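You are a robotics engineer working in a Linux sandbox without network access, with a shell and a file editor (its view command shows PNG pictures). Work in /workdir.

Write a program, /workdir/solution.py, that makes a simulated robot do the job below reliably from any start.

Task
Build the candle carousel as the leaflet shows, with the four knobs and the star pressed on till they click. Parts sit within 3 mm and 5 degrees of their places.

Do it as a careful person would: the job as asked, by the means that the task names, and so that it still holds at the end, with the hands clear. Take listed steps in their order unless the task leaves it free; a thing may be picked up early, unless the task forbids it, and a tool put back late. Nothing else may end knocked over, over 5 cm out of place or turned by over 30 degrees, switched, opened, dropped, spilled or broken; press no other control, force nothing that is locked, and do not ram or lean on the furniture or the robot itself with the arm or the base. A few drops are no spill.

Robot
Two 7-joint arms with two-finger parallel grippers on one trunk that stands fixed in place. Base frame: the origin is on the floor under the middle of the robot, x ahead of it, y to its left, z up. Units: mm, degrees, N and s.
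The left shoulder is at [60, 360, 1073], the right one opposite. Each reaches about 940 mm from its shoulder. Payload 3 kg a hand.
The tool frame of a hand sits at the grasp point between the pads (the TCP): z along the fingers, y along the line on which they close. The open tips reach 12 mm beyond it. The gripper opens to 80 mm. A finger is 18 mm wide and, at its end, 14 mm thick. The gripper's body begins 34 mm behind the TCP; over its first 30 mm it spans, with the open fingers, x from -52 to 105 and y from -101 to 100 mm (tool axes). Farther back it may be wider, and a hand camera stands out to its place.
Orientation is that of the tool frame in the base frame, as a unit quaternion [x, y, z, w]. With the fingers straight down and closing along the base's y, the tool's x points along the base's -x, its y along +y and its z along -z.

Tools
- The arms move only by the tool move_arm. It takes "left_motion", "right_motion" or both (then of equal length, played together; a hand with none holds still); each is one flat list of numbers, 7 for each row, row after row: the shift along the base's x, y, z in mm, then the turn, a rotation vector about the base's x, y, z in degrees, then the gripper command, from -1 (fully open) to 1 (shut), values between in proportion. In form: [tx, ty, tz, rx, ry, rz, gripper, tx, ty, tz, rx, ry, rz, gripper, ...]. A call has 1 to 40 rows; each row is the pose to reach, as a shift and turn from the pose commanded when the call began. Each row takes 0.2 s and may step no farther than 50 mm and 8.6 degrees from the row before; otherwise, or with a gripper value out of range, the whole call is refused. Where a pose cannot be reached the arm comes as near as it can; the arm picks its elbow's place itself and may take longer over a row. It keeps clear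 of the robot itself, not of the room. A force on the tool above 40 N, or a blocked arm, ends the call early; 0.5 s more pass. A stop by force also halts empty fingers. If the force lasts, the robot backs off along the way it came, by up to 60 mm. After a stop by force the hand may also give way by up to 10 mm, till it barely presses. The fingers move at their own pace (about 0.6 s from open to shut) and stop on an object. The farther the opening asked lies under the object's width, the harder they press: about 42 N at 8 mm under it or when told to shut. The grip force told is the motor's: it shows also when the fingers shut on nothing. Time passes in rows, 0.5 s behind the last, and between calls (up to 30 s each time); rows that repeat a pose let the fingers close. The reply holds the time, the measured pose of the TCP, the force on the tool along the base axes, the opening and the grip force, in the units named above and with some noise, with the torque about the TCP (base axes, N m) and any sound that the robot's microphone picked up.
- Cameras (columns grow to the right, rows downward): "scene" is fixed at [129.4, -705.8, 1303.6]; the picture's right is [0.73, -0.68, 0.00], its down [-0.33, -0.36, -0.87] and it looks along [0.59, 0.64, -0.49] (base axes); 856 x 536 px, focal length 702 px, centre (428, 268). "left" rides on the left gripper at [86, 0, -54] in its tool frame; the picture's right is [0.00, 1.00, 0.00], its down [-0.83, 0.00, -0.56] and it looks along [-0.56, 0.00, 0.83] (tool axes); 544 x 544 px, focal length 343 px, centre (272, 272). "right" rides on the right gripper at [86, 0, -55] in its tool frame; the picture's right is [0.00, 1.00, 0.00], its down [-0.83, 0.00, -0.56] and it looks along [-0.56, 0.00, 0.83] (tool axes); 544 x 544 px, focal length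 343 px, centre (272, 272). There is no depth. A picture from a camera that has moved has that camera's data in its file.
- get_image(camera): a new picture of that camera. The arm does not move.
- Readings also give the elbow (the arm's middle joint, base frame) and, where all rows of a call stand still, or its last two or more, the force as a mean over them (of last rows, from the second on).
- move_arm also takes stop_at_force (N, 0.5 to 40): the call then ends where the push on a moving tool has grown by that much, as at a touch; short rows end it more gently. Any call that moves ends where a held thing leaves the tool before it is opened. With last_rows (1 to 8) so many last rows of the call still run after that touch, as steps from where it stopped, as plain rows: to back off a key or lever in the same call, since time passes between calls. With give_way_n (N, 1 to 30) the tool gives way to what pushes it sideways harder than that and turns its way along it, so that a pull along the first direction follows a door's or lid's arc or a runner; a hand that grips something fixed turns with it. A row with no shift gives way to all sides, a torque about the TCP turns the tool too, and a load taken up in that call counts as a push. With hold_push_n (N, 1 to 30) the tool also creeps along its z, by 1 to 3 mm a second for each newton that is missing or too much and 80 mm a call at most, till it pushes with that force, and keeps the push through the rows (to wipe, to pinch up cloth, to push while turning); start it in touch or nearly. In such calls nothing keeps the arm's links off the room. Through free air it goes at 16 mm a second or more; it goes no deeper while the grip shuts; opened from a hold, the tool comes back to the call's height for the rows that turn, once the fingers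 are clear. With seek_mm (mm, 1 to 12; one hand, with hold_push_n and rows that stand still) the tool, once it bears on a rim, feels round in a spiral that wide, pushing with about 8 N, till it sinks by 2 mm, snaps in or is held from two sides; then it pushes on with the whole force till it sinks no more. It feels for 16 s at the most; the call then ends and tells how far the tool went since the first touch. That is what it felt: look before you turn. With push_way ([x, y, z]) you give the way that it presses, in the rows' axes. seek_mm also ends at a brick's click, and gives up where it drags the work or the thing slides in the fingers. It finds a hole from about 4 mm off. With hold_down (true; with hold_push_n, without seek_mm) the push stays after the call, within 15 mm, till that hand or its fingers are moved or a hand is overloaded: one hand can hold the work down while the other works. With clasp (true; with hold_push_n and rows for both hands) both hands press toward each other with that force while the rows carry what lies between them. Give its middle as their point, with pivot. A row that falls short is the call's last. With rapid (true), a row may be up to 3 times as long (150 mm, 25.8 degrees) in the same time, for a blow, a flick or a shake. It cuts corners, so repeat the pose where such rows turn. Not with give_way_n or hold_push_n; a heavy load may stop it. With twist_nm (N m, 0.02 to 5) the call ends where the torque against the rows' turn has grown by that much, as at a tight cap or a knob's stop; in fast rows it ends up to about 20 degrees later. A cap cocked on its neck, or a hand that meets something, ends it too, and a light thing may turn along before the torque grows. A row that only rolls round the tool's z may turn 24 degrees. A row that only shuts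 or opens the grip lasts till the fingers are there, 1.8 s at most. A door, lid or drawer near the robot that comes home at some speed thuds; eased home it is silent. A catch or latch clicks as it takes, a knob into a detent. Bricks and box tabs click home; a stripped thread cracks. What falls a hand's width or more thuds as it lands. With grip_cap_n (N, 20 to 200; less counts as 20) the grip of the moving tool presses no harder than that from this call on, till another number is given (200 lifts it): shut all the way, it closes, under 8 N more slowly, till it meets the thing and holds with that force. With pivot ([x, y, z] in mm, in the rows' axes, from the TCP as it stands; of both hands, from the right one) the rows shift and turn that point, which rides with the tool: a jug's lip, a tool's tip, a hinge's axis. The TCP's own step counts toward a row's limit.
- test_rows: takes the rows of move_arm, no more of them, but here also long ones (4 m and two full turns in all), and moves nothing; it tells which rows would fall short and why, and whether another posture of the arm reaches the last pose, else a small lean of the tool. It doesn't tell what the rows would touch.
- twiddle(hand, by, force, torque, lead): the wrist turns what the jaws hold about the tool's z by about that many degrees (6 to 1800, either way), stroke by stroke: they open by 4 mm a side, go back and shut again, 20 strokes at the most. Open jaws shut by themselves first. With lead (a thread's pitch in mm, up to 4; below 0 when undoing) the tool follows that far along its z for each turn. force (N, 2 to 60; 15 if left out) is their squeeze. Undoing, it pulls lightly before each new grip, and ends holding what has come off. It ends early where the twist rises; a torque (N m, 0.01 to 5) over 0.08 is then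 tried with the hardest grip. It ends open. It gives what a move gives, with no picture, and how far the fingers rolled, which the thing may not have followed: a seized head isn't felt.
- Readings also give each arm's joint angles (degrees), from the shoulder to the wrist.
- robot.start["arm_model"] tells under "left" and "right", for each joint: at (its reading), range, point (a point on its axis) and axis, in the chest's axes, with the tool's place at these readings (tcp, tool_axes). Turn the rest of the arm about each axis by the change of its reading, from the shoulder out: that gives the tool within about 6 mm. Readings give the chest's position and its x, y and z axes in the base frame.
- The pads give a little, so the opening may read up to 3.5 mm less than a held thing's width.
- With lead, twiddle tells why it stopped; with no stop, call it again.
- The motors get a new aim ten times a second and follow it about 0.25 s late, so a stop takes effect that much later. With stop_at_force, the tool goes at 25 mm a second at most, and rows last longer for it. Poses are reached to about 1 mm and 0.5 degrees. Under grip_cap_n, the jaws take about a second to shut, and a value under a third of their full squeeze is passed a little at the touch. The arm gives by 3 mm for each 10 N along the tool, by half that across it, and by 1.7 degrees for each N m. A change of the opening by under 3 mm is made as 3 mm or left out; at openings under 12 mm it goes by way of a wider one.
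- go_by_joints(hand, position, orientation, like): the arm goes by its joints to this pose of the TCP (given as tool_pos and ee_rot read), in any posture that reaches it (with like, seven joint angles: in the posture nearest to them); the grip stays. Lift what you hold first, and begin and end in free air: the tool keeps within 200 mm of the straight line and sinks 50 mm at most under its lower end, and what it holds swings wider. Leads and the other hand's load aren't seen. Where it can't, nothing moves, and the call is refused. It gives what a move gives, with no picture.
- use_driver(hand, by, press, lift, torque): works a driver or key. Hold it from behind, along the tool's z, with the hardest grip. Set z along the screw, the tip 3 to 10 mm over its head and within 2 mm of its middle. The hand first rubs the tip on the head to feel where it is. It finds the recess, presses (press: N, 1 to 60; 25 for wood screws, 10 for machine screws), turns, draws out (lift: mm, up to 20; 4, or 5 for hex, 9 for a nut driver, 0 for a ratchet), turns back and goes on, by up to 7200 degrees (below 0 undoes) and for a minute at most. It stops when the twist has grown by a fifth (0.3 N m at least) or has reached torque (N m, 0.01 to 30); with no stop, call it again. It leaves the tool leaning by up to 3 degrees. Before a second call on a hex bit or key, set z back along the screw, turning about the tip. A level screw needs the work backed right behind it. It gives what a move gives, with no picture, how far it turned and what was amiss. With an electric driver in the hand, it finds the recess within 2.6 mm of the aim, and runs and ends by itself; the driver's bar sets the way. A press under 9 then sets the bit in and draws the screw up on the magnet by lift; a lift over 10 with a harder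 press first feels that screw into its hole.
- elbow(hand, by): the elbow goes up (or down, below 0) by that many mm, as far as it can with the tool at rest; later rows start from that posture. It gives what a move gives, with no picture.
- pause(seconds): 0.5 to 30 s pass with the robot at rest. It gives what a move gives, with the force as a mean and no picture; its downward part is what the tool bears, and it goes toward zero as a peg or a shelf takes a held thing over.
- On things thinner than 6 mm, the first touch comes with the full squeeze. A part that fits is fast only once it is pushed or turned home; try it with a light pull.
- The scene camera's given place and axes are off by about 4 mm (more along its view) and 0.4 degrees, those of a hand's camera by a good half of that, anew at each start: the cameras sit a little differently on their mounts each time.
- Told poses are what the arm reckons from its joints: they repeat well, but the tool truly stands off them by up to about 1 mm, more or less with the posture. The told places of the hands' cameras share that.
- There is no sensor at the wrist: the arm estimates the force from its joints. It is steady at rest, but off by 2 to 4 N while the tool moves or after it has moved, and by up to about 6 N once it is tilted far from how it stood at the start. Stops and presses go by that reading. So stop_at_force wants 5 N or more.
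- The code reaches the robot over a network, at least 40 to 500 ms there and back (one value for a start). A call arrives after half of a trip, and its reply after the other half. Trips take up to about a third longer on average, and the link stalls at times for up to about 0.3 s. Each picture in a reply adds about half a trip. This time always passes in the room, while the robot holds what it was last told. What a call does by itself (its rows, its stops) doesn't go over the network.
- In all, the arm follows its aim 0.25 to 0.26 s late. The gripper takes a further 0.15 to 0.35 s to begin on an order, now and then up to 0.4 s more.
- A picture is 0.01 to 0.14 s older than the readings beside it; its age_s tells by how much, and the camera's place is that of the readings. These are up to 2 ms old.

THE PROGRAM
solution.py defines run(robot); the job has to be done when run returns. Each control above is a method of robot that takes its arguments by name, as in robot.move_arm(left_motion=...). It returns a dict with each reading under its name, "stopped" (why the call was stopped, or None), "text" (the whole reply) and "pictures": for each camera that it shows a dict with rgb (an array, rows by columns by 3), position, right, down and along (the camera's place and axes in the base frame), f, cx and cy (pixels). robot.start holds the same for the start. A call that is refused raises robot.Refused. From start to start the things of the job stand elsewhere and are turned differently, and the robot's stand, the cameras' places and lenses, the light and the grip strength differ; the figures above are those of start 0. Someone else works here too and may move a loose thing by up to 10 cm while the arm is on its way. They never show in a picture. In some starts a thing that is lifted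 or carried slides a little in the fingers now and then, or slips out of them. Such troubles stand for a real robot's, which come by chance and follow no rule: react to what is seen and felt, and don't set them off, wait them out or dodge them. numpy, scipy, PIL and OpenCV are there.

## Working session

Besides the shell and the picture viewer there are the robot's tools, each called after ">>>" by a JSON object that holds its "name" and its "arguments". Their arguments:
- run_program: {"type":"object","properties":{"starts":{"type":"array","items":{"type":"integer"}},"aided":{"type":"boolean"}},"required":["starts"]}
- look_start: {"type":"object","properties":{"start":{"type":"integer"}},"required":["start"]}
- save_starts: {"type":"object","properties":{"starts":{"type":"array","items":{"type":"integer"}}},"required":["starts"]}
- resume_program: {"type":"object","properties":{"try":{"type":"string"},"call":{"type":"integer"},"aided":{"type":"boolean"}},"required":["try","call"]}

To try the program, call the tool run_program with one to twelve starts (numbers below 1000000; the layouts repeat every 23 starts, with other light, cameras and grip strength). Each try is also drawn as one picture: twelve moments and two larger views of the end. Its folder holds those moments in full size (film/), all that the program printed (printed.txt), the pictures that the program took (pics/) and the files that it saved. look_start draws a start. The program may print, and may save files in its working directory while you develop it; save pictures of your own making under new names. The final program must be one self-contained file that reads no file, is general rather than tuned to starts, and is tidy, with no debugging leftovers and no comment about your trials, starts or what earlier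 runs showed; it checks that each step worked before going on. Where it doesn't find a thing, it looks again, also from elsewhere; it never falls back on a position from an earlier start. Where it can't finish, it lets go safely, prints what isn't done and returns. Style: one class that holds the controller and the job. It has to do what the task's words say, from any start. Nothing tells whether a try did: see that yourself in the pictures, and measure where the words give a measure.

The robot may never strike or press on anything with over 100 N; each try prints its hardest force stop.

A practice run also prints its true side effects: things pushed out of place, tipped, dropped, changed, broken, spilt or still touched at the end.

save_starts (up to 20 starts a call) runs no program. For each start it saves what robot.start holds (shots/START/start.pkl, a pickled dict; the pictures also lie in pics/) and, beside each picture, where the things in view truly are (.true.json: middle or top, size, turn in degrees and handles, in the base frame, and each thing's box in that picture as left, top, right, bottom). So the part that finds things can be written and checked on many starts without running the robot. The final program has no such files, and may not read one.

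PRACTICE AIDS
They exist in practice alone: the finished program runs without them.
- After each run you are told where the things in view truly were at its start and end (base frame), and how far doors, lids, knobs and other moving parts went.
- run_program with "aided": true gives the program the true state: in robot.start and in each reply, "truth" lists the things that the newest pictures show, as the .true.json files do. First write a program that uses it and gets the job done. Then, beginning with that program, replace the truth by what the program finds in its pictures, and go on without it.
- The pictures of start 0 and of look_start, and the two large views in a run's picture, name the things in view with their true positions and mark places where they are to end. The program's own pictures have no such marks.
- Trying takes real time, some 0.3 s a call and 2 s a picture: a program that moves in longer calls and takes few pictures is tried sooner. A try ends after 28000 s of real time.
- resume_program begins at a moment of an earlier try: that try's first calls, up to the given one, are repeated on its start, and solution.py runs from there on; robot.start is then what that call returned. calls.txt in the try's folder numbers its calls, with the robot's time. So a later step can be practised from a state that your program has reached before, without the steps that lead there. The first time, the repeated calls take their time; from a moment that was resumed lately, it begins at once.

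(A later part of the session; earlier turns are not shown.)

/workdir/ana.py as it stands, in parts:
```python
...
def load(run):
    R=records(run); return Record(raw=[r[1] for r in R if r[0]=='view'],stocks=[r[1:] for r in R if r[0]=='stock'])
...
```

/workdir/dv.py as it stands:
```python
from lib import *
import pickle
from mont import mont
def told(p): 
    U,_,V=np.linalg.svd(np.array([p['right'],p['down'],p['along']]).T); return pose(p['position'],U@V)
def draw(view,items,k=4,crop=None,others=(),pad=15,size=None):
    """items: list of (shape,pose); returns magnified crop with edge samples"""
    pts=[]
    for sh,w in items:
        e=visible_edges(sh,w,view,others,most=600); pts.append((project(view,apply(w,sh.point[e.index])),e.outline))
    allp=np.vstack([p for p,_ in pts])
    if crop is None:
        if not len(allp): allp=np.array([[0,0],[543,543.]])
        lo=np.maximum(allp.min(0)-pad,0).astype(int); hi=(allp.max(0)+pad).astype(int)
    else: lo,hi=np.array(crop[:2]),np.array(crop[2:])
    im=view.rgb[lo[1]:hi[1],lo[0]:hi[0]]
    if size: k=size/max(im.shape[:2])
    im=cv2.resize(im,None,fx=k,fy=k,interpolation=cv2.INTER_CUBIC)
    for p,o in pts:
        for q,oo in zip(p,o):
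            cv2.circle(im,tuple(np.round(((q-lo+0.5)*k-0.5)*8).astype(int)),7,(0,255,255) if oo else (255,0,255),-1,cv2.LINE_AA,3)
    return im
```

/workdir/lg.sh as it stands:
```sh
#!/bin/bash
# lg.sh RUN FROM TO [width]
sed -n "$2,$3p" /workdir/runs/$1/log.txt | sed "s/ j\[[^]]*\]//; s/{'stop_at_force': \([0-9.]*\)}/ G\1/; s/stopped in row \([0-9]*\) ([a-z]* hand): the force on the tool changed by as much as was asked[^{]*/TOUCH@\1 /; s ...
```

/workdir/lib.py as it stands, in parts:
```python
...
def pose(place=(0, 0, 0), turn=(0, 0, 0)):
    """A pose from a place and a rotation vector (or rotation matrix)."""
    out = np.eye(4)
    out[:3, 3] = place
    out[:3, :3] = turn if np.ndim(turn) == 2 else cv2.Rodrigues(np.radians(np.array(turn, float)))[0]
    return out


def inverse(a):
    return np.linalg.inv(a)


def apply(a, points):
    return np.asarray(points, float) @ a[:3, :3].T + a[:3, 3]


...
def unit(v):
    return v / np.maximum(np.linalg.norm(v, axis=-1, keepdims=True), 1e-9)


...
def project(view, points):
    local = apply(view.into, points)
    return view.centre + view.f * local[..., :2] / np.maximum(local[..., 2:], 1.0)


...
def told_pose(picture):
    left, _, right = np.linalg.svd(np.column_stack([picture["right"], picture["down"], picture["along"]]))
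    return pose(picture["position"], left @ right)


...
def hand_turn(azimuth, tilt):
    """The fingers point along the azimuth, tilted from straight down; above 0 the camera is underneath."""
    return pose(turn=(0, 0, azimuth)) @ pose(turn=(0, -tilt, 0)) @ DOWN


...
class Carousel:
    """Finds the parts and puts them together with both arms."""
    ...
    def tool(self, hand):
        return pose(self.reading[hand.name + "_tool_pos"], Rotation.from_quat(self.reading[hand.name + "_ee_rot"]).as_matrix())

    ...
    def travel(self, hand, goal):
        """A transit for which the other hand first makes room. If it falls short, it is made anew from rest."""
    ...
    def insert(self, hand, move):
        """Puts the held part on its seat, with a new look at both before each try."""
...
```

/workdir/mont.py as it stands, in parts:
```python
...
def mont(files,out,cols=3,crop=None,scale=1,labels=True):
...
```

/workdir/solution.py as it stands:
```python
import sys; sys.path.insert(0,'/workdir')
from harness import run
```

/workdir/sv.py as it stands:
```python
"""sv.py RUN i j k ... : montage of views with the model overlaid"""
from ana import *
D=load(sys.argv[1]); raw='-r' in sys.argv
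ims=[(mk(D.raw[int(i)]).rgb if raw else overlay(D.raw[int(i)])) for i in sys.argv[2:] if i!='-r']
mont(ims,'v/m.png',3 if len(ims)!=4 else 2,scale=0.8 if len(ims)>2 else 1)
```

>>> {"name": "run_program", "arguments": {"starts": [1,5,8,9,10,12,15,19]}}

```text
start 1: the program ran to its end; ended at 1042 s after 446 calls; force stops 0; side effects: none; picture: runs/015_start1/film.png
truly, at the start (base frame, mm): carousel base middle [711.0, -75.0, 758.0], turned -90.0 degrees; steel spindle middle [833.0, 90.0, 833.0], turned -88.0 degrees; white turntable middle [601.0, 253.0, 767.0], turned 100.0 degrees; fir tree middle [667.0, 166.0, 775.0], turned 41.0 degrees; fir tree middle [535.0, 65.0, 752.0], turned 90.0 degrees; fir tree middle [792.0, 106.0, 775.0], turned 36.0 degrees; turned pillar middle [835.0, -260.0, 814.0], turned -90.0 degrees; turned pillar middle [835.0, -315.0, 814.0], turned -90.0 degrees; turned pillar middle [775.0, -260.0, 814.0], turned -90.0 degrees; turned pillar middle [775.0, -315.0, 814.0], turned -90.0 degrees; red cross brace middle [827.0, -458.0, 762.0], turned 132.0 degrees; little red candle middle [680.0, -270.0, 778.0], turned -90.0 degrees; little red candle middle [680.0, -336.0, 778.0], turned -90.0 degrees; little red candle middle [680.0, -402.0, 778.0], turned -90.0 degrees; little red candle middle [680.0, -468.0, 778.0], turned -90.0 degrees; fan wheel middle [839.0, 297.0, 759.0], turned 50.0 degrees
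truly, at the end (base frame, mm): carousel base middle [643.0, -76.0, 758.0], turned -90.0 degrees; steel spindle middle [643.0, -77.0, 843.0], turned -81.0 degrees; white turntable middle [643.0, -77.0, 795.0], turned 70.0 degrees; fir tree middle [674.0, -88.0, 815.0], turned 111.0 degrees; fir tree middle [618.0, -98.0, 815.0], turned 6.0 degrees; fir tree middle [638.0, -44.0, 815.0], turned -42.0 degrees; turned pillar middle [594.0, -127.0, 824.0], turned -105.0 degrees; turned pillar middle [593.0, -28.0, 824.0], turned -106.0 degrees; turned pillar middle [692.0, -27.0, 824.0], turned 2.0 degrees; turned pillar middle [693.0, -126.0, 824.0], turned -90.0 degrees; red cross brace middle [643.0, -77.0, 877.0], turned 135.0 degrees; little red candle middle [724.0, -76.0, 791.0], turned -59.0 degrees; little red candle middle [642.0, 4.0, 791.0], turned -44.0 degrees; little red candle middle [644.0, -157.0, 791.0], turned -45.0 degrees; little red candle middle [562.0, -77.0, 791.0], turned -59.0 degrees; fan wheel middle [643.0, -77.0, 905.0], turned -18.0 degrees
The carousel is built.

start 5: the program ran to its end; ended at 1361 s after 522 calls; force stops 0; side effects: none; picture: runs/015_start5/film.png
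truly, at the start (base frame, mm): carousel base middle [712.0, 63.0, 758.0], turned -89.0 degrees; steel spindle middle [822.0, 233.0, 833.0], turned -93.0 degrees; white turntable middle [652.0, 488.0, 763.0], turned 19.0 degrees; fir tree middle [766.0, 258.0, 775.0], turned 72.0 degrees; fir tree middle [650.0, 365.0, 775.0], turned 54.0 degrees; fir tree middle [587.0, 304.0, 775.0], turned -107.0 degrees; turned pillar middle [846.0, -101.0, 814.0], turned -87.0 degrees; turned pillar middle [849.0, -156.0, 814.0], turned -87.0 degrees; turned pillar middle [787.0, -104.0, 814.0], turned -87.0 degrees; turned pillar middle [789.0, -159.0, 814.0], turned -87.0 degrees; red cross brace middle [867.0, -298.0, 759.0], turned 43.0 degrees; little red candle middle [692.0, -118.0, 778.0], turned -87.0 degrees; little red candle middle [695.0, -184.0, 778.0], turned -87.0 degrees; little red candle middle [699.0, -250.0, 778.0], turned -87.0 degrees; little red candle middle [702.0, -316.0, 778.0], turned -87.0 degrees; fan wheel middle [854.0, 402.0, 759.0], turned 90.0 degrees
truly, at the end (base frame, mm): carousel base middle [641.0, 62.0, 758.0], turned -90.0 degrees; steel spindle middle [641.0, 62.0, 843.0], turned -104.0 degrees; white turntable middle [641.0, 62.0, 795.0], turned 25.0 degrees; fir tree middle [660.0, 90.0, 815.0], turned -51.0 degrees; fir tree middle [608.0, 65.0, 815.0], turned 35.0 degrees; fir tree middle [655.0, 33.0, 815.0], turned -56.0 degrees; turned pillar middle [591.0, 12.0, 824.0], turned -72.0 degrees; turned pillar middle [591.0, 111.0, 824.0], turned -102.0 degrees; turned pillar middle [690.0, 13.0, 824.0], turned -73.0 degrees; turned pillar middle [690.0, 112.0, 824.0], turned -131.0 degrees; red cross brace middle [640.0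, 62.0, 877.0], turned 46.0 degrees; little red candle middle [722.0, 63.0, 791.0], turned -176.0 degrees; little red candle middle [641.0, -19.0, 791.0], turned -56.0 degrees; little red candle middle [559.0, 62.0, 791.0], turned -56.0 degrees; little red candle middle [640.0, 143.0, 791.0], turned -41.0 degrees; fan wheel middle [854.0, 402.0, 759.0], turned 90.0 degrees
Hitch: the knob has been moved
Hitch: there is no way to take the knob
Hitch: there is no way to take the knob
Hitch: there is no way to take the knob
Hitch: there is no way to take the knob
                          ^^^^^^^^^^^^^^^^^^^^^^^^^^^^^^^^^^
KeyError: 'too many hitches'

start 8: the program ran to its end; ended at 1238 s after 454 calls; force stops 0; side effects: none; picture: runs/015_start8/film.png
truly, at the start (base frame, mm): carousel base middle [691.0, 62.0, 758.0], turned -92.0 degrees; steel spindle middle [810.0, 261.0, 833.0], turned -88.0 degrees; white turntable middle [581.0, 426.0, 768.0], turned 135.0 degrees; fir tree middle [688.0, 185.0, 755.0], turned -11.0 degrees; fir tree middle [584.0, 318.0, 775.0], turned 131.0 degrees; fir tree middle [645.0, 222.0, 775.0], turned 2.0 degrees; turned pillar middle [872.0, -115.0, 814.0], turned -96.0 degrees; turned pillar middle [867.0, -169.0, 814.0], turned -96.0 degrees; turned pillar middle [812.0, -109.0, 814.0], turned -96.0 degrees; turned pillar middle [807.0, -164.0, 814.0], turned -96.0 degrees; red cross brace middle [811.0, -281.0, 764.0], turned -51.0 degrees; little red candle middle [717.0, -110.0, 778.0], turned -96.0 degrees; little red candle middle [710.0, -175.0, 778.0], turned -96.0 degrees; little red candle middle [704.0, -241.0, 778.0], turned -96.0 degrees; little red candle middle [698.0, -307.0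, 778.0], turned -96.0 degrees; fan wheel middle [838.0, 447.0, 759.0], turned 110.0 degrees
truly, at the end (base frame, mm): carousel base middle [639.0, 61.0, 758.0], turned -93.0 degrees; steel spindle middle [639.0, 61.0, 843.0], turned -148.0 degrees; white turntable middle [639.0, 60.0, 795.0], turned -136.0 degrees; fir tree middle [630.0, 29.0, 815.0], turned 32.0 degrees; fir tree middle [617.0, 85.0, 815.0], turned 128.0 degrees; fir tree middle [671.0, 68.0, 815.0], turned -148.0 degrees; turned pillar middle [586.0, 14.0, 824.0], turned -104.0 degrees; turned pillar middle [592.0, 113.0, 824.0], turned -83.0 degrees; turned pillar middle [685.0, 8.0, 824.0], turned -31.0 degrees; red cross brace middle [639.0, 60.0, 877.0], turned -48.0 degrees; little red candle middle [720.0, 56.0, 791.0], turned -144.0 degrees; little red candle middle [557.0, 66.0, 791.0], turned -69.0 degrees; little red candle middle [634.0, -20.0, 791.0], turned -53.0 degrees; little red candle middle [643.0, 142.0, 791.0], turned -84.0 degrees; fan wheel middle [639.0, 61.0, 905.0], turned 43.0 degrees; pillar knob middle [586.0, 14.0, 888.0], turned 14.0 degrees
The carousel is built.

start 9: the program ran to its end; ended at 1066 s after 440 calls; force stops 0; side effects: none; picture: runs/015_start9/film.png
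truly, at the start (base frame, mm): carousel base middle [735.0, -40.0, 758.0], turned -90.0 degrees; steel spindle middle [830.0, 122.0, 833.0], turned -88.0 degrees; white turntable middle [592.0, 325.0, 765.0], turned -161.0 degrees; fir tree middle [663.0, 225.0, 775.0], turned 98.0 degrees; fir tree middle [711.0, 128.0, 775.0], turned 175.0 degrees; fir tree middle [710.0, 323.0, 775.0], turned 85.0 degrees; turned pillar middle [841.0, -199.0, 814.0], turned -89.0 degrees; turned pillar middle [842.0, -254.0, 814.0], turned -89.0 degrees; turned pillar middle [781.0, -200.0, 814.0], turned -89.0 degrees; turned pillar middle [782.0, -255.0, 814.0], turned -89.0 degrees; red cross brace middle [890.0, -408.0, 756.0], turned 61.0 degrees; little red candle middle [686.0, -211.0, 778.0], turned -89.0 degrees; little red candle middle [687.0, -277.0, 778.0], turned -89.0 degrees; little red candle middle [688.0, -343.0, 778.0], turned -89.0 degrees; little red candle middle [689.0, -409.0, 778.0], turned -89.0 degrees; fan wheel middle [853.0, 310.0, 759.0], turned 35.0 degrees
truly, at the end (base frame, mm): carousel base middle [642.0, -40.0, 758.0], turned -92.0 degrees; steel spindle middle [642.0, -40.0, 843.0], turned -150.0 degrees; white turntable middle [642.0, -40.0, 795.0], turned -165.0 degrees; fir tree middle [674.0, -49.0, 815.0], turned -168.0 degrees; fir tree middle [618.0, -64.0, 815.0], turned -152.0 degrees; fir tree middle [633.0, -8.0, 815.0], turned 59.0 degrees; turned pillar middle [590.0, -87.0, 824.0], turned -74.0 degrees; turned pillar middle [594.0, 12.0, 824.0], turned -113.0 degrees; turned pillar middle [689.0, -91.0, 824.0], turned -105.0 degrees; turned pillar middle [693.0, 8.0, 824.0], turned 9.0 degrees; red cross brace middle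 [642.0, -40.0, 877.0], turned 133.0 degrees; little red candle middle [638.0, -121.0, 791.0], turned -60.0 degrees; little red candle middle [723.0, -43.0, 791.0], turned -61.0 degrees; little red candle middle [560.0, -37.0, 791.0], turned -61.0 degrees; fan wheel middle [642.0, -40.0, 905.0], turned -44.0 degrees; pillar knob middle [590.0, -87.0, 888.0], turned -141.0 degrees
The carousel is built.

start 10: the program ran to its end; ended at 1571 s after 589 calls; force stops 0; side effects: carousel fan is still touched; picture: runs/015_start10/film.png
truly, at the start (base frame, mm): carousel base middle [712.0, 111.0, 758.0], turned -93.0 degrees; steel spindle middle [826.0, 299.0, 833.0], turned -87.0 degrees; white turntable middle [630.0, 480.0, 769.0], turned -87.0 degrees; fir tree middle [598.0, 374.0, 775.0], turned 163.0 degrees; fir tree middle [709.0, 228.0, 757.0], turned -152.0 degrees; fir tree middle [627.0, 307.0, 775.0], turned 148.0 degrees; turned pillar middle [856.0, -62.0, 814.0], turned -90.0 degrees; turned pillar middle [856.0, -117.0, 814.0], turned -90.0 degrees; turned pillar middle [796.0, -62.0, 814.0], turned -90.0 degrees; turned pillar middle [796.0, -117.0, 814.0], turned -90.0 degrees; red cross brace middle [868.0, -268.0, 759.0], turned 34.0 degrees; little red candle middle [701.0, -72.0, 778.0], turned -90.0 degrees; little red candle middle [701.0, -138.0, 778.0], turned -90.0 degrees; little red candle middle [701.0, -204.0, 778.0], turned -90.0 degrees; little red candle middle [701.0, -270.0, 778.0], turned -90.0 degrees; fan wheel middle [846.0, 488.0, 759.0], turned 118.0 degrees
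truly, at the end (base frame, mm): carousel base middle [641.0, 110.0, 758.0], turned -91.0 degrees; steel spindle middle [643.0, 112.0, 843.0], turned -153.0 degrees; white turntable middle [642.0, 110.0, 795.0], turned -108.0 degrees; fir tree middle [667.0, 133.0, 814.0], turned 21.0 degrees; fir tree middle [649.0, 78.0, 816.0], turned 21.0 degrees; fir tree middle [611.0, 121.0, 816.0], turned 129.0 degrees; turned pillar middle [591.0, 62.0, 824.0], turned -60.0 degrees; turned pillar middle [593.0, 161.0, 824.0], turned -91.0 degrees; turned pillar middle [692.0, 159.0, 824.0], turned -60.0 degrees; red cross brace middle [643.0, 111.0, 877.0], turned 44.0 degrees; little red candle middle [639.0, 28.0, 791.0], turned -59.0 degrees; fan wheel middle [644.0, 113.0, 905.0], turned 38.0 degrees; pillar knob middle [594.0, 161.0, 888.0], turned -107.0 degrees; brass star middle [756.0, 297.0, 754.0], turned -18.0 degrees; fan board middle [722.0, 399.0, 753.0], turned -87.0 degrees; carousel leaflet middle [1035.0, 113.0, 873.0], turned -92.0 degrees
Hitch: the star cannot be got at
Hitch: the star cannot be got at
Hitch: the star cannot be got at
Hitch: the star cannot be got at
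Hitch: the star cannot be got at
                          ^^^^^^^^^^^^^^^^^^^^^^^^^^^^^^^^^^
KeyError: 'too many hitches'

start 12: the program ran to its end; ended at 586 s after 250 calls; force stops 0; side effects: none; picture: runs/015_start12/film.png
truly, at the start (base frame, mm): carousel base middle [737.0, 20.0, 758.0], turned -103.0 degrees; steel spindle middle [817.0, 203.0, 833.0], turned -95.0 degrees; white turntable middle [593.0, 384.0, 763.0], turned 16.0 degrees; fir tree middle [770.0, 202.0, 775.0], turned 146.0 degrees; fir tree middle [609.0, 265.0, 775.0], turned 61.0 degrees; fir tree middle [702.0, 158.0, 753.0], turned -112.0 degrees; turned pillar middle [835.0, -158.0, 814.0], turned -88.0 degrees; turned pillar middle [837.0, -213.0, 814.0], turned -88.0 degrees; turned pillar middle [775.0, -160.0, 814.0], turned -88.0 degrees; turned pillar middle [777.0, -215.0, 814.0], turned -88.0 degrees; red cross brace middle [835.0, -361.0, 761.0], turned -39.0 degrees; little red candle middle [681.0, -173.0, 778.0], turned -88.0 degrees; little red candle middle [683.0, -239.0, 778.0], turned -88.0 degrees; little red candle middle [686.0, -305.0, 778.0], turned -88.0 degrees; little red candle middle [688.0, -371.0, 778.0], turned -88.0 degrees; fan wheel middle [858.0, 391.0, 759.0], turned -144.0 degrees
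truly, at the end (base frame, mm): carousel base middle [640.0, 20.0, 758.0], turned -106.0 degrees; steel spindle middle [640.0, 20.0, 843.0], turned -113.0 degrees; white turntable middle [640.0, 20.0, 795.0], turned 73.0 degrees; fir tree middle [616.0, -2.0, 815.0], turned 175.0 degrees; fir tree middle [672.0, 11.0, 815.0], turned 121.0 degrees; fir tree middle [702.0, 158.0, 753.0], turned -112.0 degrees; turned pillar middle [835.0, -158.0, 814.0], turned -88.0 degrees; turned pillar middle [837.0, -213.0, 814.0], turned -88.0 degrees; turned pillar middle [775.0, -160.0, 814.0], turned -88.0 degrees; turned pillar middle [777.0, -215.0, 814.0], turned -88.0 degrees; red cross brace middle [835.0, -361.0, 761.0], turned -39.0 degrees; little red candle middle [681.0, -173.0, 778.0], turned -88.0 degrees; little red candle middle [683.0, -239.0, 778.0], turned -88.0 degrees; little red candle middle [686.0, -305.0, 778.0], turned -88.0 degrees; little red candle middle [688.0, -371.0, 778.0], turned -88.0 degrees; fan wheel middle [858.0, 391.0, 759.0], turned -144.0 degrees
Hitch: there is no way to take the tree
Hitch: there is no way to take the tree
Hitch: there is no way to take the tree
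Hitch: there is no way to take the tree
Hitch: there is no way to take the tree
                          ^^^^^^^^^^^^^^^^^^^^^^^^^^^^^^^^^^
KeyError: 'too many hitches'

start 15: the program ran to its end; ended at 1158 s after 476 calls; force stops 0; side effects: none; picture: runs/015_start15/film.png
truly, at the start (base frame, mm): carousel base middle [735.0, 110.0, 758.0], turned -90.0 degrees; steel spindle middle [830.0, 286.0, 833.0], turned -89.0 degrees; white turntable middle [582.0, 506.0, 762.0], turned -58.0 degrees; fir tree middle [603.0, 298.0, 775.0], turned -82.0 degrees; fir tree middle [686.0, 216.0, 756.0], turned -174.0 degrees; fir tree middle [697.0, 355.0, 775.0], turned -4.0 degrees; turned pillar middle [851.0, -62.0, 814.0], turned -87.0 degrees; turned pillar middle [853.0, -117.0, 814.0], turned -87.0 degrees; turned pillar middle [791.0, -65.0, 814.0], turned -87.0 degrees; turned pillar middle [793.0, -120.0, 814.0], turned -87.0 degrees; red cross brace middle [814.0, -236.0, 764.0], turned -42.0 degrees; little red candle middle [696.0, -79.0, 778.0], turned -87.0 degrees; little red candle middle [700.0, -145.0, 778.0], turned -87.0 degrees; little red candle middle [703.0, -211.0, 778.0], turned -87.0 degrees; little red candle middle [706.0, -277.0, 778.0], turned -87.0 degrees; fan wheel middle [828.0, 523.0, 759.0], turned -144.0 degrees
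truly, at the end (base frame, mm): carousel base middle [640.0, 109.0, 758.0], turned -90.0 degrees; steel spindle middle [640.0, 109.0, 843.0], turned -104.0 degrees; white turntable middle [640.0, 108.0, 795.0], turned -164.0 degrees; fir tree middle [618.0, 84.0, 815.0], turned -85.0 degrees; fir tree middle [672.0, 101.0, 815.0], turned 81.0 degrees; fir tree middle [631.0, 140.0, 815.0], turned -30.0 degrees; turned pillar middle [590.0, 59.0, 824.0], turned -84.0 degrees; turned pillar middle [590.0, 158.0, 824.0], turned -86.0 degrees; turned pillar middle [689.0, 158.0, 824.0], turned -119.0 degrees; turned pillar middle [689.0, 59.0, 824.0], turned -28.0 degrees; red cross brace middle [641.0, 109.0, 877.0], turned -45.0 degrees; little red candle middle [721.0, 109.0, 791.0], turned -72.0 degrees; little red candle middle [640.0, 190.0, 791.0], turned -87.0 degrees; little red candle middle [559.0, 109.0, 791.0], turned -41.0 degrees; fan wheel middle [640.0, 109.0, 905.0], turned 136.0 degrees; pillar knob middle [689.0, 59.0, 888.0], turned -75.0 degrees
The carousel is built.

start 19: the program ran to its end; ended at 1140 s after 472 calls; force stops 0; side effects: none; picture: runs/015_start19/film.png
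truly, at the start (base frame, mm): carousel base middle [756.0, 134.0, 758.0], turned -86.0 degrees; steel spindle middle [826.0, 300.0, 833.0], turned -91.0 degrees; white turntable middle [670.0, 481.0, 769.0], turned -32.0 degrees; fir tree middle [835.0, 349.0, 775.0], turned -122.0 degrees; fir tree middle [787.0, 348.0, 775.0], turned 151.0 degrees; fir tree middle [596.0, 242.0, 767.0], turned -54.0 degrees; turned pillar middle [835.0, -60.0, 814.0], turned -90.0 degrees; turned pillar middle [835.0, -115.0, 814.0], turned -90.0 degrees; turned pillar middle [775.0, -60.0, 814.0], turned -90.0 degrees; turned pillar middle [775.0, -115.0, 814.0], turned -90.0 degrees; red cross brace middle [864.0, -276.0, 756.0], turned -73.0 degrees; little red candle middle [680.0, -70.0, 778.0], turned -90.0 degrees; little red candle middle [680.0, -136.0, 778.0], turned -90.0 degrees; little red candle middle [680.0, -202.0, 778.0], turned -90.0 degrees; little red candle middle [680.0, -268.0, 778.0], turned -90.0 degrees; fan wheel middle [851.0, 508.0, 759.0], turned 79.0 degrees
truly, at the end (base frame, mm): carousel base middle [641.0, 136.0, 758.0], turned -86.0 degrees; steel spindle middle [642.0, 136.0, 843.0], turned -150.0 degrees; white turntable middle [642.0, 135.0, 795.0], turned 26.0 degrees; fir tree middle [609.0, 137.0, 815.0], turned -141.0 degrees; fir tree middle [661.0, 163.0, 815.0], turned 14.0 degrees; fir tree middle [657.0, 106.0, 815.0], turned 63.0 degrees; turned pillar middle [584.0, 70.0, 830.0], turned -31.0 degrees; turned pillar middle [585.0, 185.0, 825.0], turned -115.0 degrees; turned pillar middle [639.0, 198.0, 782.0], turned -53.0 degrees; turned pillar middle [694.0, 90.0, 824.0], turned -23.0 degrees; red cross brace middle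 [864.0, -276.0, 756.0], turned -73.0 degrees; little red candle middle [722.0, 141.0, 791.0], turned -87.0 degrees; little red candle middle [636.0, 217.0, 791.0], turned -115.0 degrees; little red candle middle [561.0, 131.0, 791.0], turned -71.0 degrees; little red candle middle [647.0, 55.0, 791.0], turned -42.0 degrees; fan wheel middle [851.0, 508.0, 759.0], turned 79.0 degrees
Hitch: the pillar is not in its seat
Hitch: there is no way to take the pillar
Hitch: there is no way to take the pillar
Hitch: there is no way to take the pillar
Hitch: there is no way to take the pillar
                          ^^^^^^^^^^^^^^^^^^^^^^^^^^^^^^^^^^
KeyError: 'too many hitches'
```

```bash
cd /workdir; sort -k3 -n /tmp/mem.txt | tail -1; n=$(grep -n '^!! seat_part' runs/015_start19/log.txt | head -1 | cut -d: -f1); ./lg.sh 015_start19 $((n-125)) $n 200
```

```text
Mem:            3984        3651         107          13         453         332
    < follow_base True
   < measure_seat (695.7 92.1 760.0 | t0.0 az0 yaw-85.5)
  #281 705s r n5 d(-1.3 0.6 -20.8) G7.0 -> [695.1, 91.1, 887.8] F[0.3, -0.3, 0.6] w16.6  
  #282 710s r n21 d(0.4 -0.0 -24.5) G7.0 -> [695.4, 91.2, 866.6] F[-0.1, 1.1, 0.6] w16.6 TOUCH@21 
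   > push right 13  [906]
  #283 712s r n20 d(0.0 0.0 -23.0) G12.4 -> [696.3, 91.7, 866.9] F[0.7, 1.2, -0.2] w16.6 TOUCH@9 
  #284 714s r n3 d(0.0 0.0 0.0) -> [695.3, 91.2, 867.1] F[0.4, 1.7, -1.5] w33.7  
  < let_go (697.1 93.1 759.6 | t0.4 az-148 yaw79.4)
  #285 716s r n5 d(0.0 0.0 45.0) -> [695.0, 91.4, 911.7] F[1.4, 1.2, 0.0] w33.7  
    view 81 (694.9 91.3 911.5 | t169.4 az82 yaw-100.6)
  > follow_base .  [917]
     fit follow_base 0.47/2891 (641.8 138.0 739.5 | t0.0 az127 yaw-85.5) d[ 0.1  0.5 -0.5]
  < follow_base True
  > check_seat pillar(695.6 92.1 760.0 | t0.0 az0 yaw79.4) .  [917]
   > stands_at pillar(695.6 92.1 760.0 | t0.0 az0 yaw79.4) .  [917]
     fit stands_at 0.55/738 (695.1 91.6 759.8 | t0.2 az-79 yaw79.4) d[-0.5 -0.4 -8.2]
   < stands_at -0.20396544583093146
  < check_seat True
STATE call 286
> advance pillar  [917]
 < plan_for move[0.4 arm1 seat2 open34 pick(834.0 -114.8 859.7 | t161.5 az43 yaw-134.8) put(588.1 184.0 867.5 | t162.0 az19 yaw-160.5)]
 < plan_for move[0.8 arm1 seat2 open34 pick(834.1 -59.9 854.1 | t155.1 az2 yaw179.6) put(588.1 184.0 868.1 | t155.0 az19 yaw-160.5)]
 > inspect pillar(835.4 -114.8 752.2 | t0.7 az-178 yaw-0.0)  [918]
  #287 721s r n14 d(127.8 -213.0 -31.9) -> [823.2, -122.2, 879.5] F[2.2, 0.3, 1.5] w79.5  
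    view 82 (823.1 -122.2 879.9 | t167.9 az28 yaw-149.7)
  #289 724s r n14 d(4.5 -18.1 -3.9) -> [827.7, -140.1, 876.2] F[1.2, 0.6, 1.6] w79.5  
    view 83 (827.4 -140.5 876.4 | t156.1 az75 yaw-105.1)
   = pillar(834.8 -115.5 750.1 | t0.1 az-161 yaw0.0)
 < plan_for move[0.4 arm1 seat2 open34 pick(834.6 -115.6 857.6 | t161.9 az45 yaw-135.0) put(588.1 184.0 867.5 | t162.0 az19 yaw-160.5)]
 > pick pillar(834.8 -115.5 750.1 | t0.1 az-161 yaw0.0) [925]
  #291 729s r n11 d(6.9 24.5 1.4) -> [835.0, -115.1, 877.2] F[1.4, 2.0, -0.1] w34.0  
    view 84 (834.5 -115.2 877.2 | t162.0 az46 yaw-134.9)
  #293 732s r n11 d(-0.4 -0.4 -19.6) G6 -> [834.4, -115.5, 857.5] F[0.7, 0.9, -0.5] w34.0  
  #294 733s r n3 d(0.0 0.0 0.0) -> [834.6, -115.7, 857.6] F[0.8, 1.0, -0.5] w16.6  
     fit pick 0.61/926 (834.2 -115.6 750.0 | t0.2 az-102 yaw-0.0) d[-0.6 -0.1 -0.1]
  #295 735s r n6 d(0.0 0.0 22.0) -> [834.7, -115.5, 879.7] F[1.1, 2.0, 0.3] w16.6  
 > seat_part right [933]
  > insert right [933]
  #296 741s r n25 d(-246.6 299.5 42.9) -> [587.6, 183.8, 922.0] F[0.4, 1.7, 0.1] w16.6  
  #297 742s r n3 d(0.5 0.2 -12.5) G7.0 -> [588.4, 184.4, 910.5] F[-0.6, 1.3, -1.2] w16.6  
    view 85 (588.1 184.6 910.4 | t161.8 az20 yaw-160.6)
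     fit measure_held 0.68/933 (588.1 185.5 803.1 | t0.6 az-111 yaw19.5) d[-0.1  0.3  0.3]
   < measure_held True
    > follow_base .  [941]
     fit follow_base 0.58/1983 (643.3 137.3 739.2 | t0.0 az-75 yaw-85.6) d[ 0.4 -0.3 -0.8]
    < follow_base True
   < measure_seat (589.6 183.3 760.0 | t0.0 az0 yaw-85.6)
  #299 744s r n5 d(1.6 -1.0 -22.2) G7.0 -> [590.1, 183.1, 887.5] F[1.2, -0.2, 1.6] w16.6  
  #300 749s r n21 d(-0.1 0.3 -24.2) G7.0 -> [589.9, 183.7, 867.5] F[0.5, -1.0, 6.5] w16.6  
   > push right 13  [951]
  #301 751s r n20 d(0.0 0.0 -23.0) G6.5 -> [590.0, 183.7, 867.4] F[1.9, -0.1, 0.0] w16.6 TOUCH@6 
  #302 752s r n3 d(0.0 0.0 0.0) -> [589.8, 183.6, 867.2] F[1.8, 0.6, -0.5] w33.7  
  < let_go (590.4 183.5 760.1 | t0.4 az178 yaw19.5)
  #303 754s r n5 d(0.0 0.0 45.0) -> [589.7, 183.5, 912.7] F[0.4, 0.9, -0.8] w33.7  
    view 86 (589.5 183.5 912.6 | t162.3 az18 yaw-160.3)
  > follow_base .  [962]
     fit follow_base 0.50/2268 (643.4 137.3 739.5 | t0.0 az-69 yaw-85.5) d[ 0.3 -0.1 -0.5]
  < follow_base True
  > check_seat pillar(589.7 183.2 760.0 | t0.0 az0 yaw19.6) .  [962]
   > stands_at pillar(589.7 183.2 760.0 | t0.0 az0 yaw19.6) .  [962]
     fit stands_at 0.61/781 (589.1 182.8 759.7 | t0.3 az-151 yaw19.6) d[-0.6 -0.4 -4.3]
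   < stands_at -0.45191601430792616
  < check_seat True
STATE call 304
> advance pillar  [962]
 > inspect pillar(833.9 -58.3 746.0 | t0.9 az-83 yaw0.0)  [962]
  #305 759s r n20 d(218.8 -249.6 -43.3) -> [809.0, -66.5, 868.6] F[-0.4, 0.7, -1.0] w79.5  
    view 87 (808.5 -66.3 868.8 | t156.2 az16 yaw-164.7)
  #307 763s r n14 d(11.8 -15.6 0.8) -> [820.9, -81.9, 870.2] F[0.8, 2.0, 1.1] w79.5  
    view 88 (820.5 -82.2 869.9 | t155.6 az60 yaw-120.1)
   = pillar(834.5 -60.4 749.8 | t0.2 az30 yaw0.0)
 < plan_for move[0.7 arm1 seat3 open34 pick(834.9 -60.2 857.3 | t162.2 az15 yaw-165.0) put(597.5 83.5 867.5 | t162.0 az34 yaw-145.5)]
 > pick pillar(834.5 -60.4 749.8 | t0.2 az30 yaw0.0) [969]
  #309 768s r n14 d(14.0 21.7 7.1) -> [834.2, -60.2, 877.3] F[1.3, 1.6, 0.5] w33.7  
    view 89 (834.2 -60.2 877.3 | t162.4 az14 yaw-164.8)
  #311 771s r n12 d(0.7 -0.2 -20.0) G6 -> [834.9, -60.7, 857.4] F[0.0, 1.4, 0.9] w33.7  
  #312 773s r n3 d(0.0 0.0 0.0) -> [835.4, -60.5, 856.9] F[0.4, 0.5, 0.3] w16.6  
     fit pick 0.65/926 (834.8 -60.3 749.8 | t0.1 az-10 yaw-0.0) d[0.2 0.1 0. ]
  #313 774s r n6 d(0.0 0.0 22.0) -> [835.2, -60.5, 878.6] F[0.6, 1.2, 0.2] w16.6  
 > seat_part right [978]
  > insert right [978]
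  #314 778s r n16 d(-237.7 144.1 43.9) -> [596.7, 83.8, 922.8] F[1.2, 0.8, 0.4] w16.6  
  #315 779s r n3 d(0.8 -0.2 -13.7) G7.0 -> [598.3, 83.8, 909.0] F[2.7, 0.8, 2.2] w16.6  
    view 90 (598.0 83.8 909.2 | t161.8 az34 yaw-145.5)
     fit measure_held 0.69/949 (597.8 83.6 802.7 | t0.5 az-146 yaw34.5) d[-0.6 -0.3  0.7]
   < measure_held True
    > follow_base .  [985]
     fit follow_base 0.54/2478 (643.1 138.1 739.6 | t0.0 az-107 yaw-85.5) d[ 0.  -0.1 -0.4]
    < follow_base True
   < measure_seat (597.2 84.3 760.0 | t0.0 az0 yaw-85.5)
  #317 782s r n5 d(-0.0 1.3 -21.6) G7.0 -> [598.3, 84.4, 887.3] F[0.5, 1.5, -0.3] w16.6  
  #318 787s r n21 d(-0.0 0.7 -24.9) G7.0 -> [598.0, 85.2, 866.9] F[-0.6, 0.7, 0.8] w16.6 TOUCH@21 
   > push right 13  [996]
  #319 789s r n20 d(0.0 0.0 -23.0) G12.2 -> [598.5, 85.7, 867.0] F[-0.3, 0.6, 0.6] w16.6 TOUCH@8 
  #320 790s r n3 d(0.0 0.0 0.0) -> [598.5, 85.7, 866.9] F[-0.3, 0.7, 0.3] w33.7  
  < let_go (597.3 84.7 760.6 | t0.1 az62 yaw34.4)
  #321 792s r n5 d(0.0 0.0 45.0) -> [598.1, 85.5, 911.7] F[1.4, 2.5, -0.3] w33.7  
    view 91 (598.0 85.6 911.6 | t162.4 az34 yaw-145.5)
  > follow_base .  [1009]
     fit follow_base 0.46/2574 (642.2 137.2 739.5 | t0.0 az-136 yaw-86.3) d[ 0.1 -0.  -0.5]
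  < follow_base True
  > check_seat pillar(595.5 84.1 760.0 | t0.0 az0 yaw33.5) .  [1009]
   > stands_at pillar(595.5 84.1 760.0 | t0.0 az0 yaw33.5) .  [1009]
     fit stands_at 0.17/852 (593.6 79.8 769.9 | t1.7 az72 yaw33.5) d[-1.8 -4.3 -2.1]
  #323 796s r n10 d(-2.6 -1.4 -22.7) -> [595.5, 84.3, 888.7] F[0.9, 0.0, -0.2] w79.9  
    view 92 (595.1 84.3 889.1 | t179.8 az32 yaw-165.0)
  #325 800s r n16 d(-0.0 -0.2 0.3) -> [595.7, 83.7, 889.3] F[2.1, 2.3, 0.3] w79.9  
    view 93 (595.8 83.7 889.3 | t179.7 az-29 yaw-90.0)
   > stands_at pillar(595.5 84.1 760.0 | t0.0 az0 yaw33.5) .  [1016]
     fit stands_at 0.13/1586 (591.4 79.8 758.6 | t2.5 az42 yaw33.5) d[-4.1 -4.3 -1.4]
  < check_seat False
!! seat_part: RuntimeError('the pillar is not in its seat')
```

```bash
cd /workdir; python sv.py 015_start19 90 91 92 93
```

```text
(no output)
```

View /workdir/v/m.png

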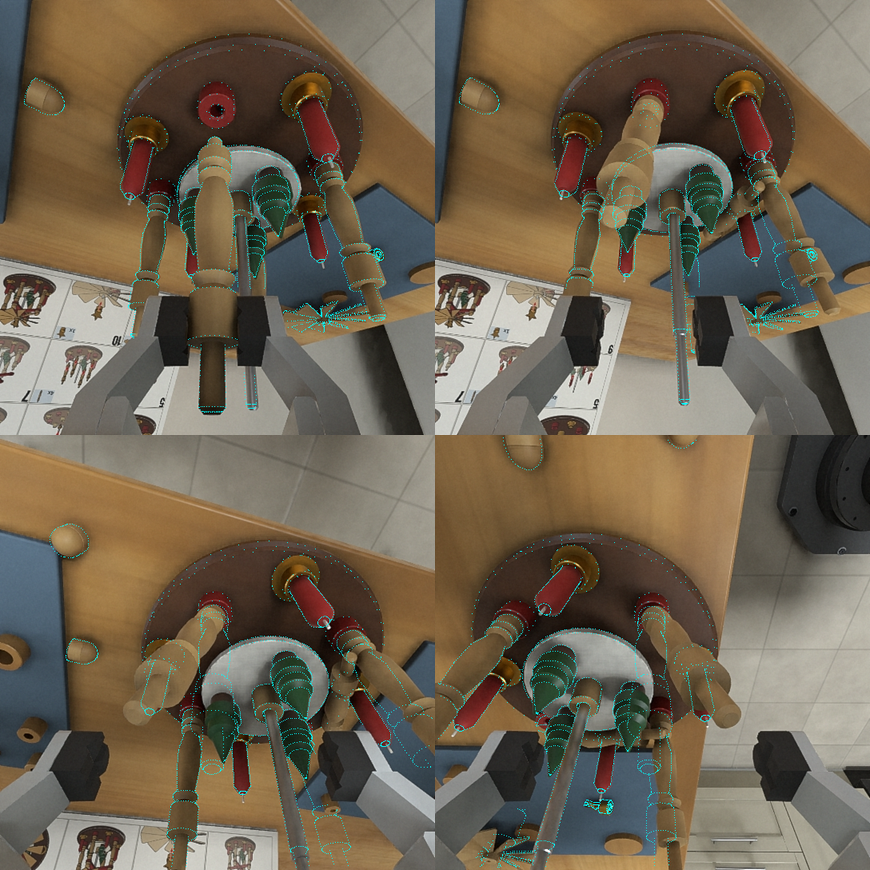

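```bash
cd /workdir; n=$(grep -n '^> advance star' runs/015_start10/log.txt | head -1 | cut -d: -f1); ./lg.sh 015_start10 $n $((n+22)) 230; grep -n "^!! pick" -B4 runs/015_start10/log.txt | tail -5 | cut -c1-260; grep "stock star" runs/015_start10/log.txt
```

```text
> advance star  [1472]
 > inspect star(763.0 314.2 759.5 | t100.6 az-110 yaw-18.7)  [1472]
  #444 1183s l n19 d(111.5 183.0 -148.5) -> [755.4, 291.9, 819.9] F[-1.3, 0.2, 0.5] w79.4  
    view 124 (755.4 292.1 820.2 | t179.6 az88 yaw-165.1)
  #446 1187s l n16 d(-0.5 0.1 0.2) -> [755.0, 292.2, 820.4] F[0.7, -0.8, -1.3] w79.4  
    view 125 (755.0 291.9 820.6 | t179.8 az-144 yaw120.0)
   = star(762.9 314.6 758.1 | t101.2 az-110 yaw-19.0)
 < plan_for move[12.8 arm0 seatNone open45 pick(752.9 287.5 764.4 | t162.0 az70 yaw-110.3) put(622.2 -133.2 781.3 | t105.7 az22 yaw18.0)]
 > pick star(762.9 314.6 758.1 | t101.2 az-110 yaw-19.0) [1484]
  #448 1198s l n18 d(-1.6 -3.5 76.0) -> [753.5, 288.8, 895.7] F[-0.3, 0.4, -2.4] w45.4  
  #449 1200s l n8 d(-0.6 -1.3 11.6) -> [752.5, 287.5, 907.8] F[-0.1, 0.0, -1.7] w45.4  
    view 126 (752.4 287.3 908.1 | t162.0 az69 yaw-110.4)
  #451 1207s l n37 d(0.7 -0.1 -147.4) G6 -> [759.4, 290.2, 792.2] F[0.3, -0.6, -1.5] w45.4 the arm was blocked (forearm on something outside); the commanded pose is now the measured one {'the left forearm leant on something, up to
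!! pick: RuntimeError('the star cannot be got at')
     fit pick 0.49/348 (763.0 314.2 758.0 | t101.1 az-110 yaw-18.9) d[ 0.1 -0.4 -0.1]
!! advance: RuntimeError('the star cannot be got at')
> free_hands   [1499]
> take_stock   [1499]
  #452 1211s l n20 d(-189.4 199.8 197.8) -> [569.8, 490.3, 989.7] F[-0.1, 0.4, -0.7] w79.9  {'hardest press of base, trunk or arm so far': '43 N'}
  #454 1215s l n11 d(150.2 -0.3 0.3) -> [720.3, 489.9, 990.3] F[-1.2, -0.2, -0.8] w79.9  {'hardest press of base, trunk or arm so far': '43 N'}
  #456 1218s l n12 d(-0.3 -199.9 -0.3) -> [719.9, 289.7, 990.3] F[-0.9, 0.1, -1.9] w79.9  {'hardest press of base, trunk or arm so far': '43 N'}
1387-  #586 1562s l n18 d(-1.7 -3.5 79.6) -> [753.2, 288.7, 899.2] F[-0.1, -0.3, -3.3] w45.1 j[19, 36, -13, 94, -8, 48, 52]  {'hardest press of base, trunk or arm so far': '45 N'}
1388-  #587 1564s l n8 d(0.1 -1.2 11.9) -> [753.3, 287.1, 911.7] F[-0.3, 0.8, -1.6] w45.1 j[27, 36, -21, 95, -7, 47, 84]  {'hardest press of base, trunk or arm so far': '45 N'}
1389-    view 186 (753.1 287.2 912.1 | t162.3 az69 yaw-110.4)
1390-  #589 1571s l n38 d(-0.1 0.4 -151.2){'stop_at_force': 6} -> [758.8, 289.7, 790.5] F[-0.6, 0.3, -2.6] w45.1 j[25, 50, -20, 93, -6, 36, 87] stopped in row 28 (left hand): the arm was blocked (forearm on something outside); the commanded pose is now the mea
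1391:!! pick: RuntimeError('the star cannot be got at')
   stock star(763.0 314.2 759.5 | t100.6 az-110 yaw-18.7) seat None
   stock star(763.1 314.3 759.6 | t100.5 az-110 yaw-18.8) seat None
   stock star(763.1 314.2 759.4 | t100.2 az-110 yaw-19.2) seat None
   stock star(763.0 314.5 759.7 | t100.5 az-110 yaw-18.8) seat None
   stock star(763.1 314.4 759.5 | t100.2 az-110 yaw-19.0) seat None
```

View /workdir/runs/015_start10/film.png

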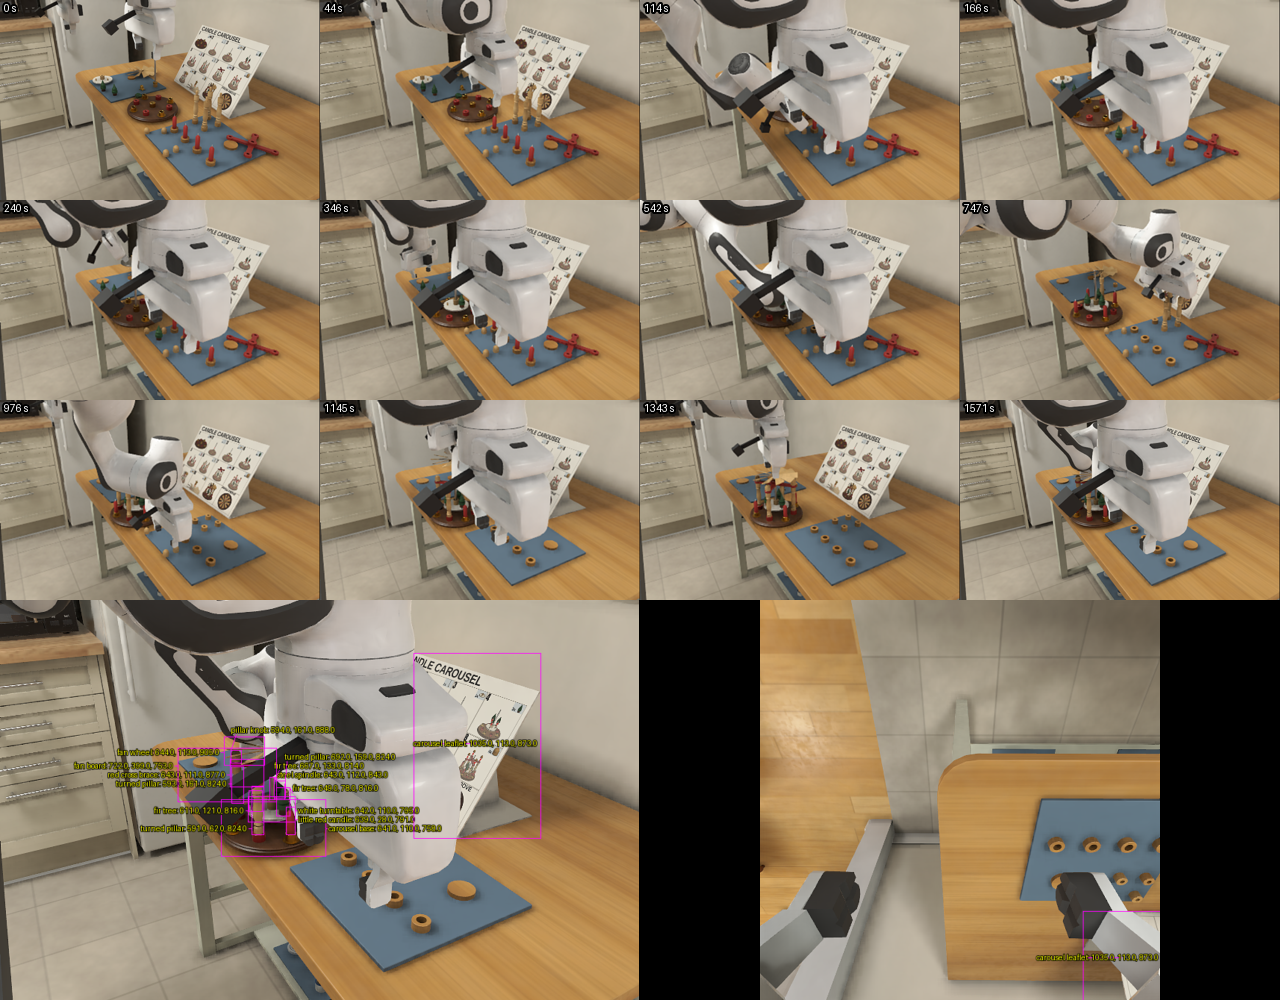

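```bash
cd /workdir; cat > exp_arm.py <<'EOF'
import sys, pickle; sys.path.insert(0,'/workdir')
from lib import *
def run(robot):
    c=Carousel(robot); out=[]
    c.ground.floor[:]=930
    for hand in c.hands:
        for p,az,t in (((640,-60*1,970),0,0),((640,-60,1060),90*-hand.side,60),((620,-60,1060),90*hand.side,50)):
            try: c.travel(hand,pose(p)@hand_turn(az,t))
            except RuntimeError as e: print(e)
            other=c.hands[1] if hand is c.hands[0] else c.hands[0]
            r=robot.get_image(camera='scene')
            out.append((hand.name,c.reading[hand.name+'_joint angles'],c.tool(hand),r['pictures']['scene']))
    pickle.dump((robot.start['arm_model'],robot.start['chest position'],out),open('arm.pkl','wb'))
EOF
cp solution.py stub.py; cp exp_arm.py solution.py
```

```text
(no output)
```

>>> {"name": "run_program", "arguments": {"starts": [0]}}

```text
start 0: the program ran to its end; ended at 90 s after 31 calls; force stops 0; side effects: none; picture: runs/016_start0/film.png
truly, at the start (base frame, mm): carousel base middle [785.0, -40.0, 758.0], turned -90.0 degrees; steel spindle middle [875.0, 135.0, 833.0], turned -90.0 degrees; white turntable middle [641.0, 376.0, 762.0], turned 41.0 degrees; fir tree middle [657.0, 263.0, 775.0], turned -5.0 degrees; fir tree middle [690.0, 153.0, 775.0], turned -177.0 degrees; fir tree middle [821.0, 91.0, 767.0], turned 12.0 degrees; turned pillar middle [892.0, -193.0, 814.0], turned -90.0 degrees; turned pillar middle [892.0, -248.0, 814.0], turned -90.0 degrees; turned pillar middle [832.0, -194.0, 814.0], turned -90.0 degrees; turned pillar middle [832.0, -249.0, 814.0], turned -90.0 degrees; red cross brace middle [866.0, -381.0, 764.0], turned 2.0 degrees; little red candle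 middle [737.0, -204.0, 778.0], turned -90.0 degrees; little red candle middle [737.0, -270.0, 778.0], turned -90.0 degrees; little red candle middle [738.0, -336.0, 778.0], turned -90.0 degrees; little red candle middle [738.0, -402.0, 778.0], turned -90.0 degrees; fan wheel middle [878.0, 310.0, 759.0], turned -127.0 degrees
truly, at the end (base frame, mm): carousel base middle [785.0, -40.0, 758.0], turned -90.0 degrees; steel spindle middle [875.0, 135.0, 833.0], turned -90.0 degrees; white turntable middle [641.0, 376.0, 762.0], turned 41.0 degrees; fir tree middle [657.0, 263.0, 775.0], turned -5.0 degrees; fir tree middle [690.0, 153.0, 775.0], turned -177.0 degrees; fir tree middle [821.0, 91.0, 767.0], turned 12.0 degrees; turned pillar middle [892.0, -193.0, 814.0], turned -90.0 degrees; turned pillar middle [892.0, -248.0, 814.0], turned -90.0 degrees; turned pillar middle [832.0, -194.0, 814.0], turned -90.0 degrees; turned pillar middle [832.0, -249.0, 814.0], turned -90.0 degrees; red cross brace middle [866.0, -381.0, 764.0], turned 2.0 degrees; little red candle middle [737.0, -204.0, 778.0], turned -90.0 degrees; little red candle middle [737.0, -270.0, 778.0], turned -90.0 degrees; little red candle middle [738.0, -336.0, 778.0], turned -90.0 degrees; little red candle middle [738.0, -402.0, 778.0], turned -90.0 degrees; fan wheel middle [878.0, 310.0, 759.0], turned -127.0 degrees
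the left arm did not reach its pose
```

```bash
cd /workdir; cp stub.py solution.py; cat > arm.py <<'EOF'
from ana import *
def fk(model,chest,q):
    T=np.eye(4); pts=[];axs=[]
    for p,a,at,x in zip(model['point'],model['axis'],model['at'],q):
        p=np.add(p,chest); a=unit(np.array(a,float)); pts.append(apply(T,p)); axs.append(T[:3,:3]@a)
        T=T@pose(p)@pose(turn=a*(x-at))@pose(-p)
    return np.array(pts),np.array(axs),apply(T,np.add(model['tcp'],chest))
if __name__=='__main__':
    M,chest,out=pickle.load(open('runs/016_start0/arm.pkl','rb')); ims=[]
    for h,q,T,pic in out:
        P,A,tcp=fk(M[h],chest,q); print(h,np.round(q),(tcp-T[:3,3]).round(1),'W in tool',apply(inverse(T),P[5]).round(),'a6',A[5].round(2))
        v=Record(into=inverse(told_pose(pic)),f=pic['f'],centre=np.array([pic['cx'],pic['cy']])); im=pic['rgb'].copy()
        def ball(p,r,col):
            px=project(v,p); cv2.circle(im,(int(px[0]),int(px[1])),int(r*v.f/apply(v.into,p)[2]),col,1)
        ball(P[5]+70*A[5],55,(255,0,0)); ball(P[5]-70*A[5],55,(0,0,255)); ball(P[5],3,(0,255,0)); ball(P[6],3,(0,255,0))
        ims.append(im[:420,150:750])
    mont(ims,'v/m.png',2,scale=1)
EOF
python arm.py
```

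```text
left [28. 36. 11. 82. -7. 62. 40.] [-0.2  0.4 -0.4] W in tool [  68.   56. -207.] a6 [ 0.64  0.77 -0.  ]
left [   1.   25.   31.  102.   64.   44. -108.] [-0.2  0.  -0.2] W in tool [ -27.  -84. -207.] a6 [-0.31  0.48 -0.82]
left [  33.   60.   38.   36.  -64.  127. -209.] [ 0.  -0.1  0.8] W in tool [ -77.   43. -208.] a6 [0.69 0.5  0.53]
right [ 19.  24.   9. 101.  -4.  55.  30.] [-0.1  0.3 -0.5] W in tool [  76.  -44. -206.] a6 [-0.5   0.86  0.  ]
right [ -20.   19.   39.  112.   62.   53. -114.] [ 0.1 -0.   0.9] W in tool [ -36.   81. -207.] a6 [0.4  0.46 0.79]
right [ 68.  44. -42.  72. -15.  99. 119.] [ 0.4 -0.8  0.4] W in tool [ -43.  -77. -207.] a6 [-0.48  0.56 -0.67]
```

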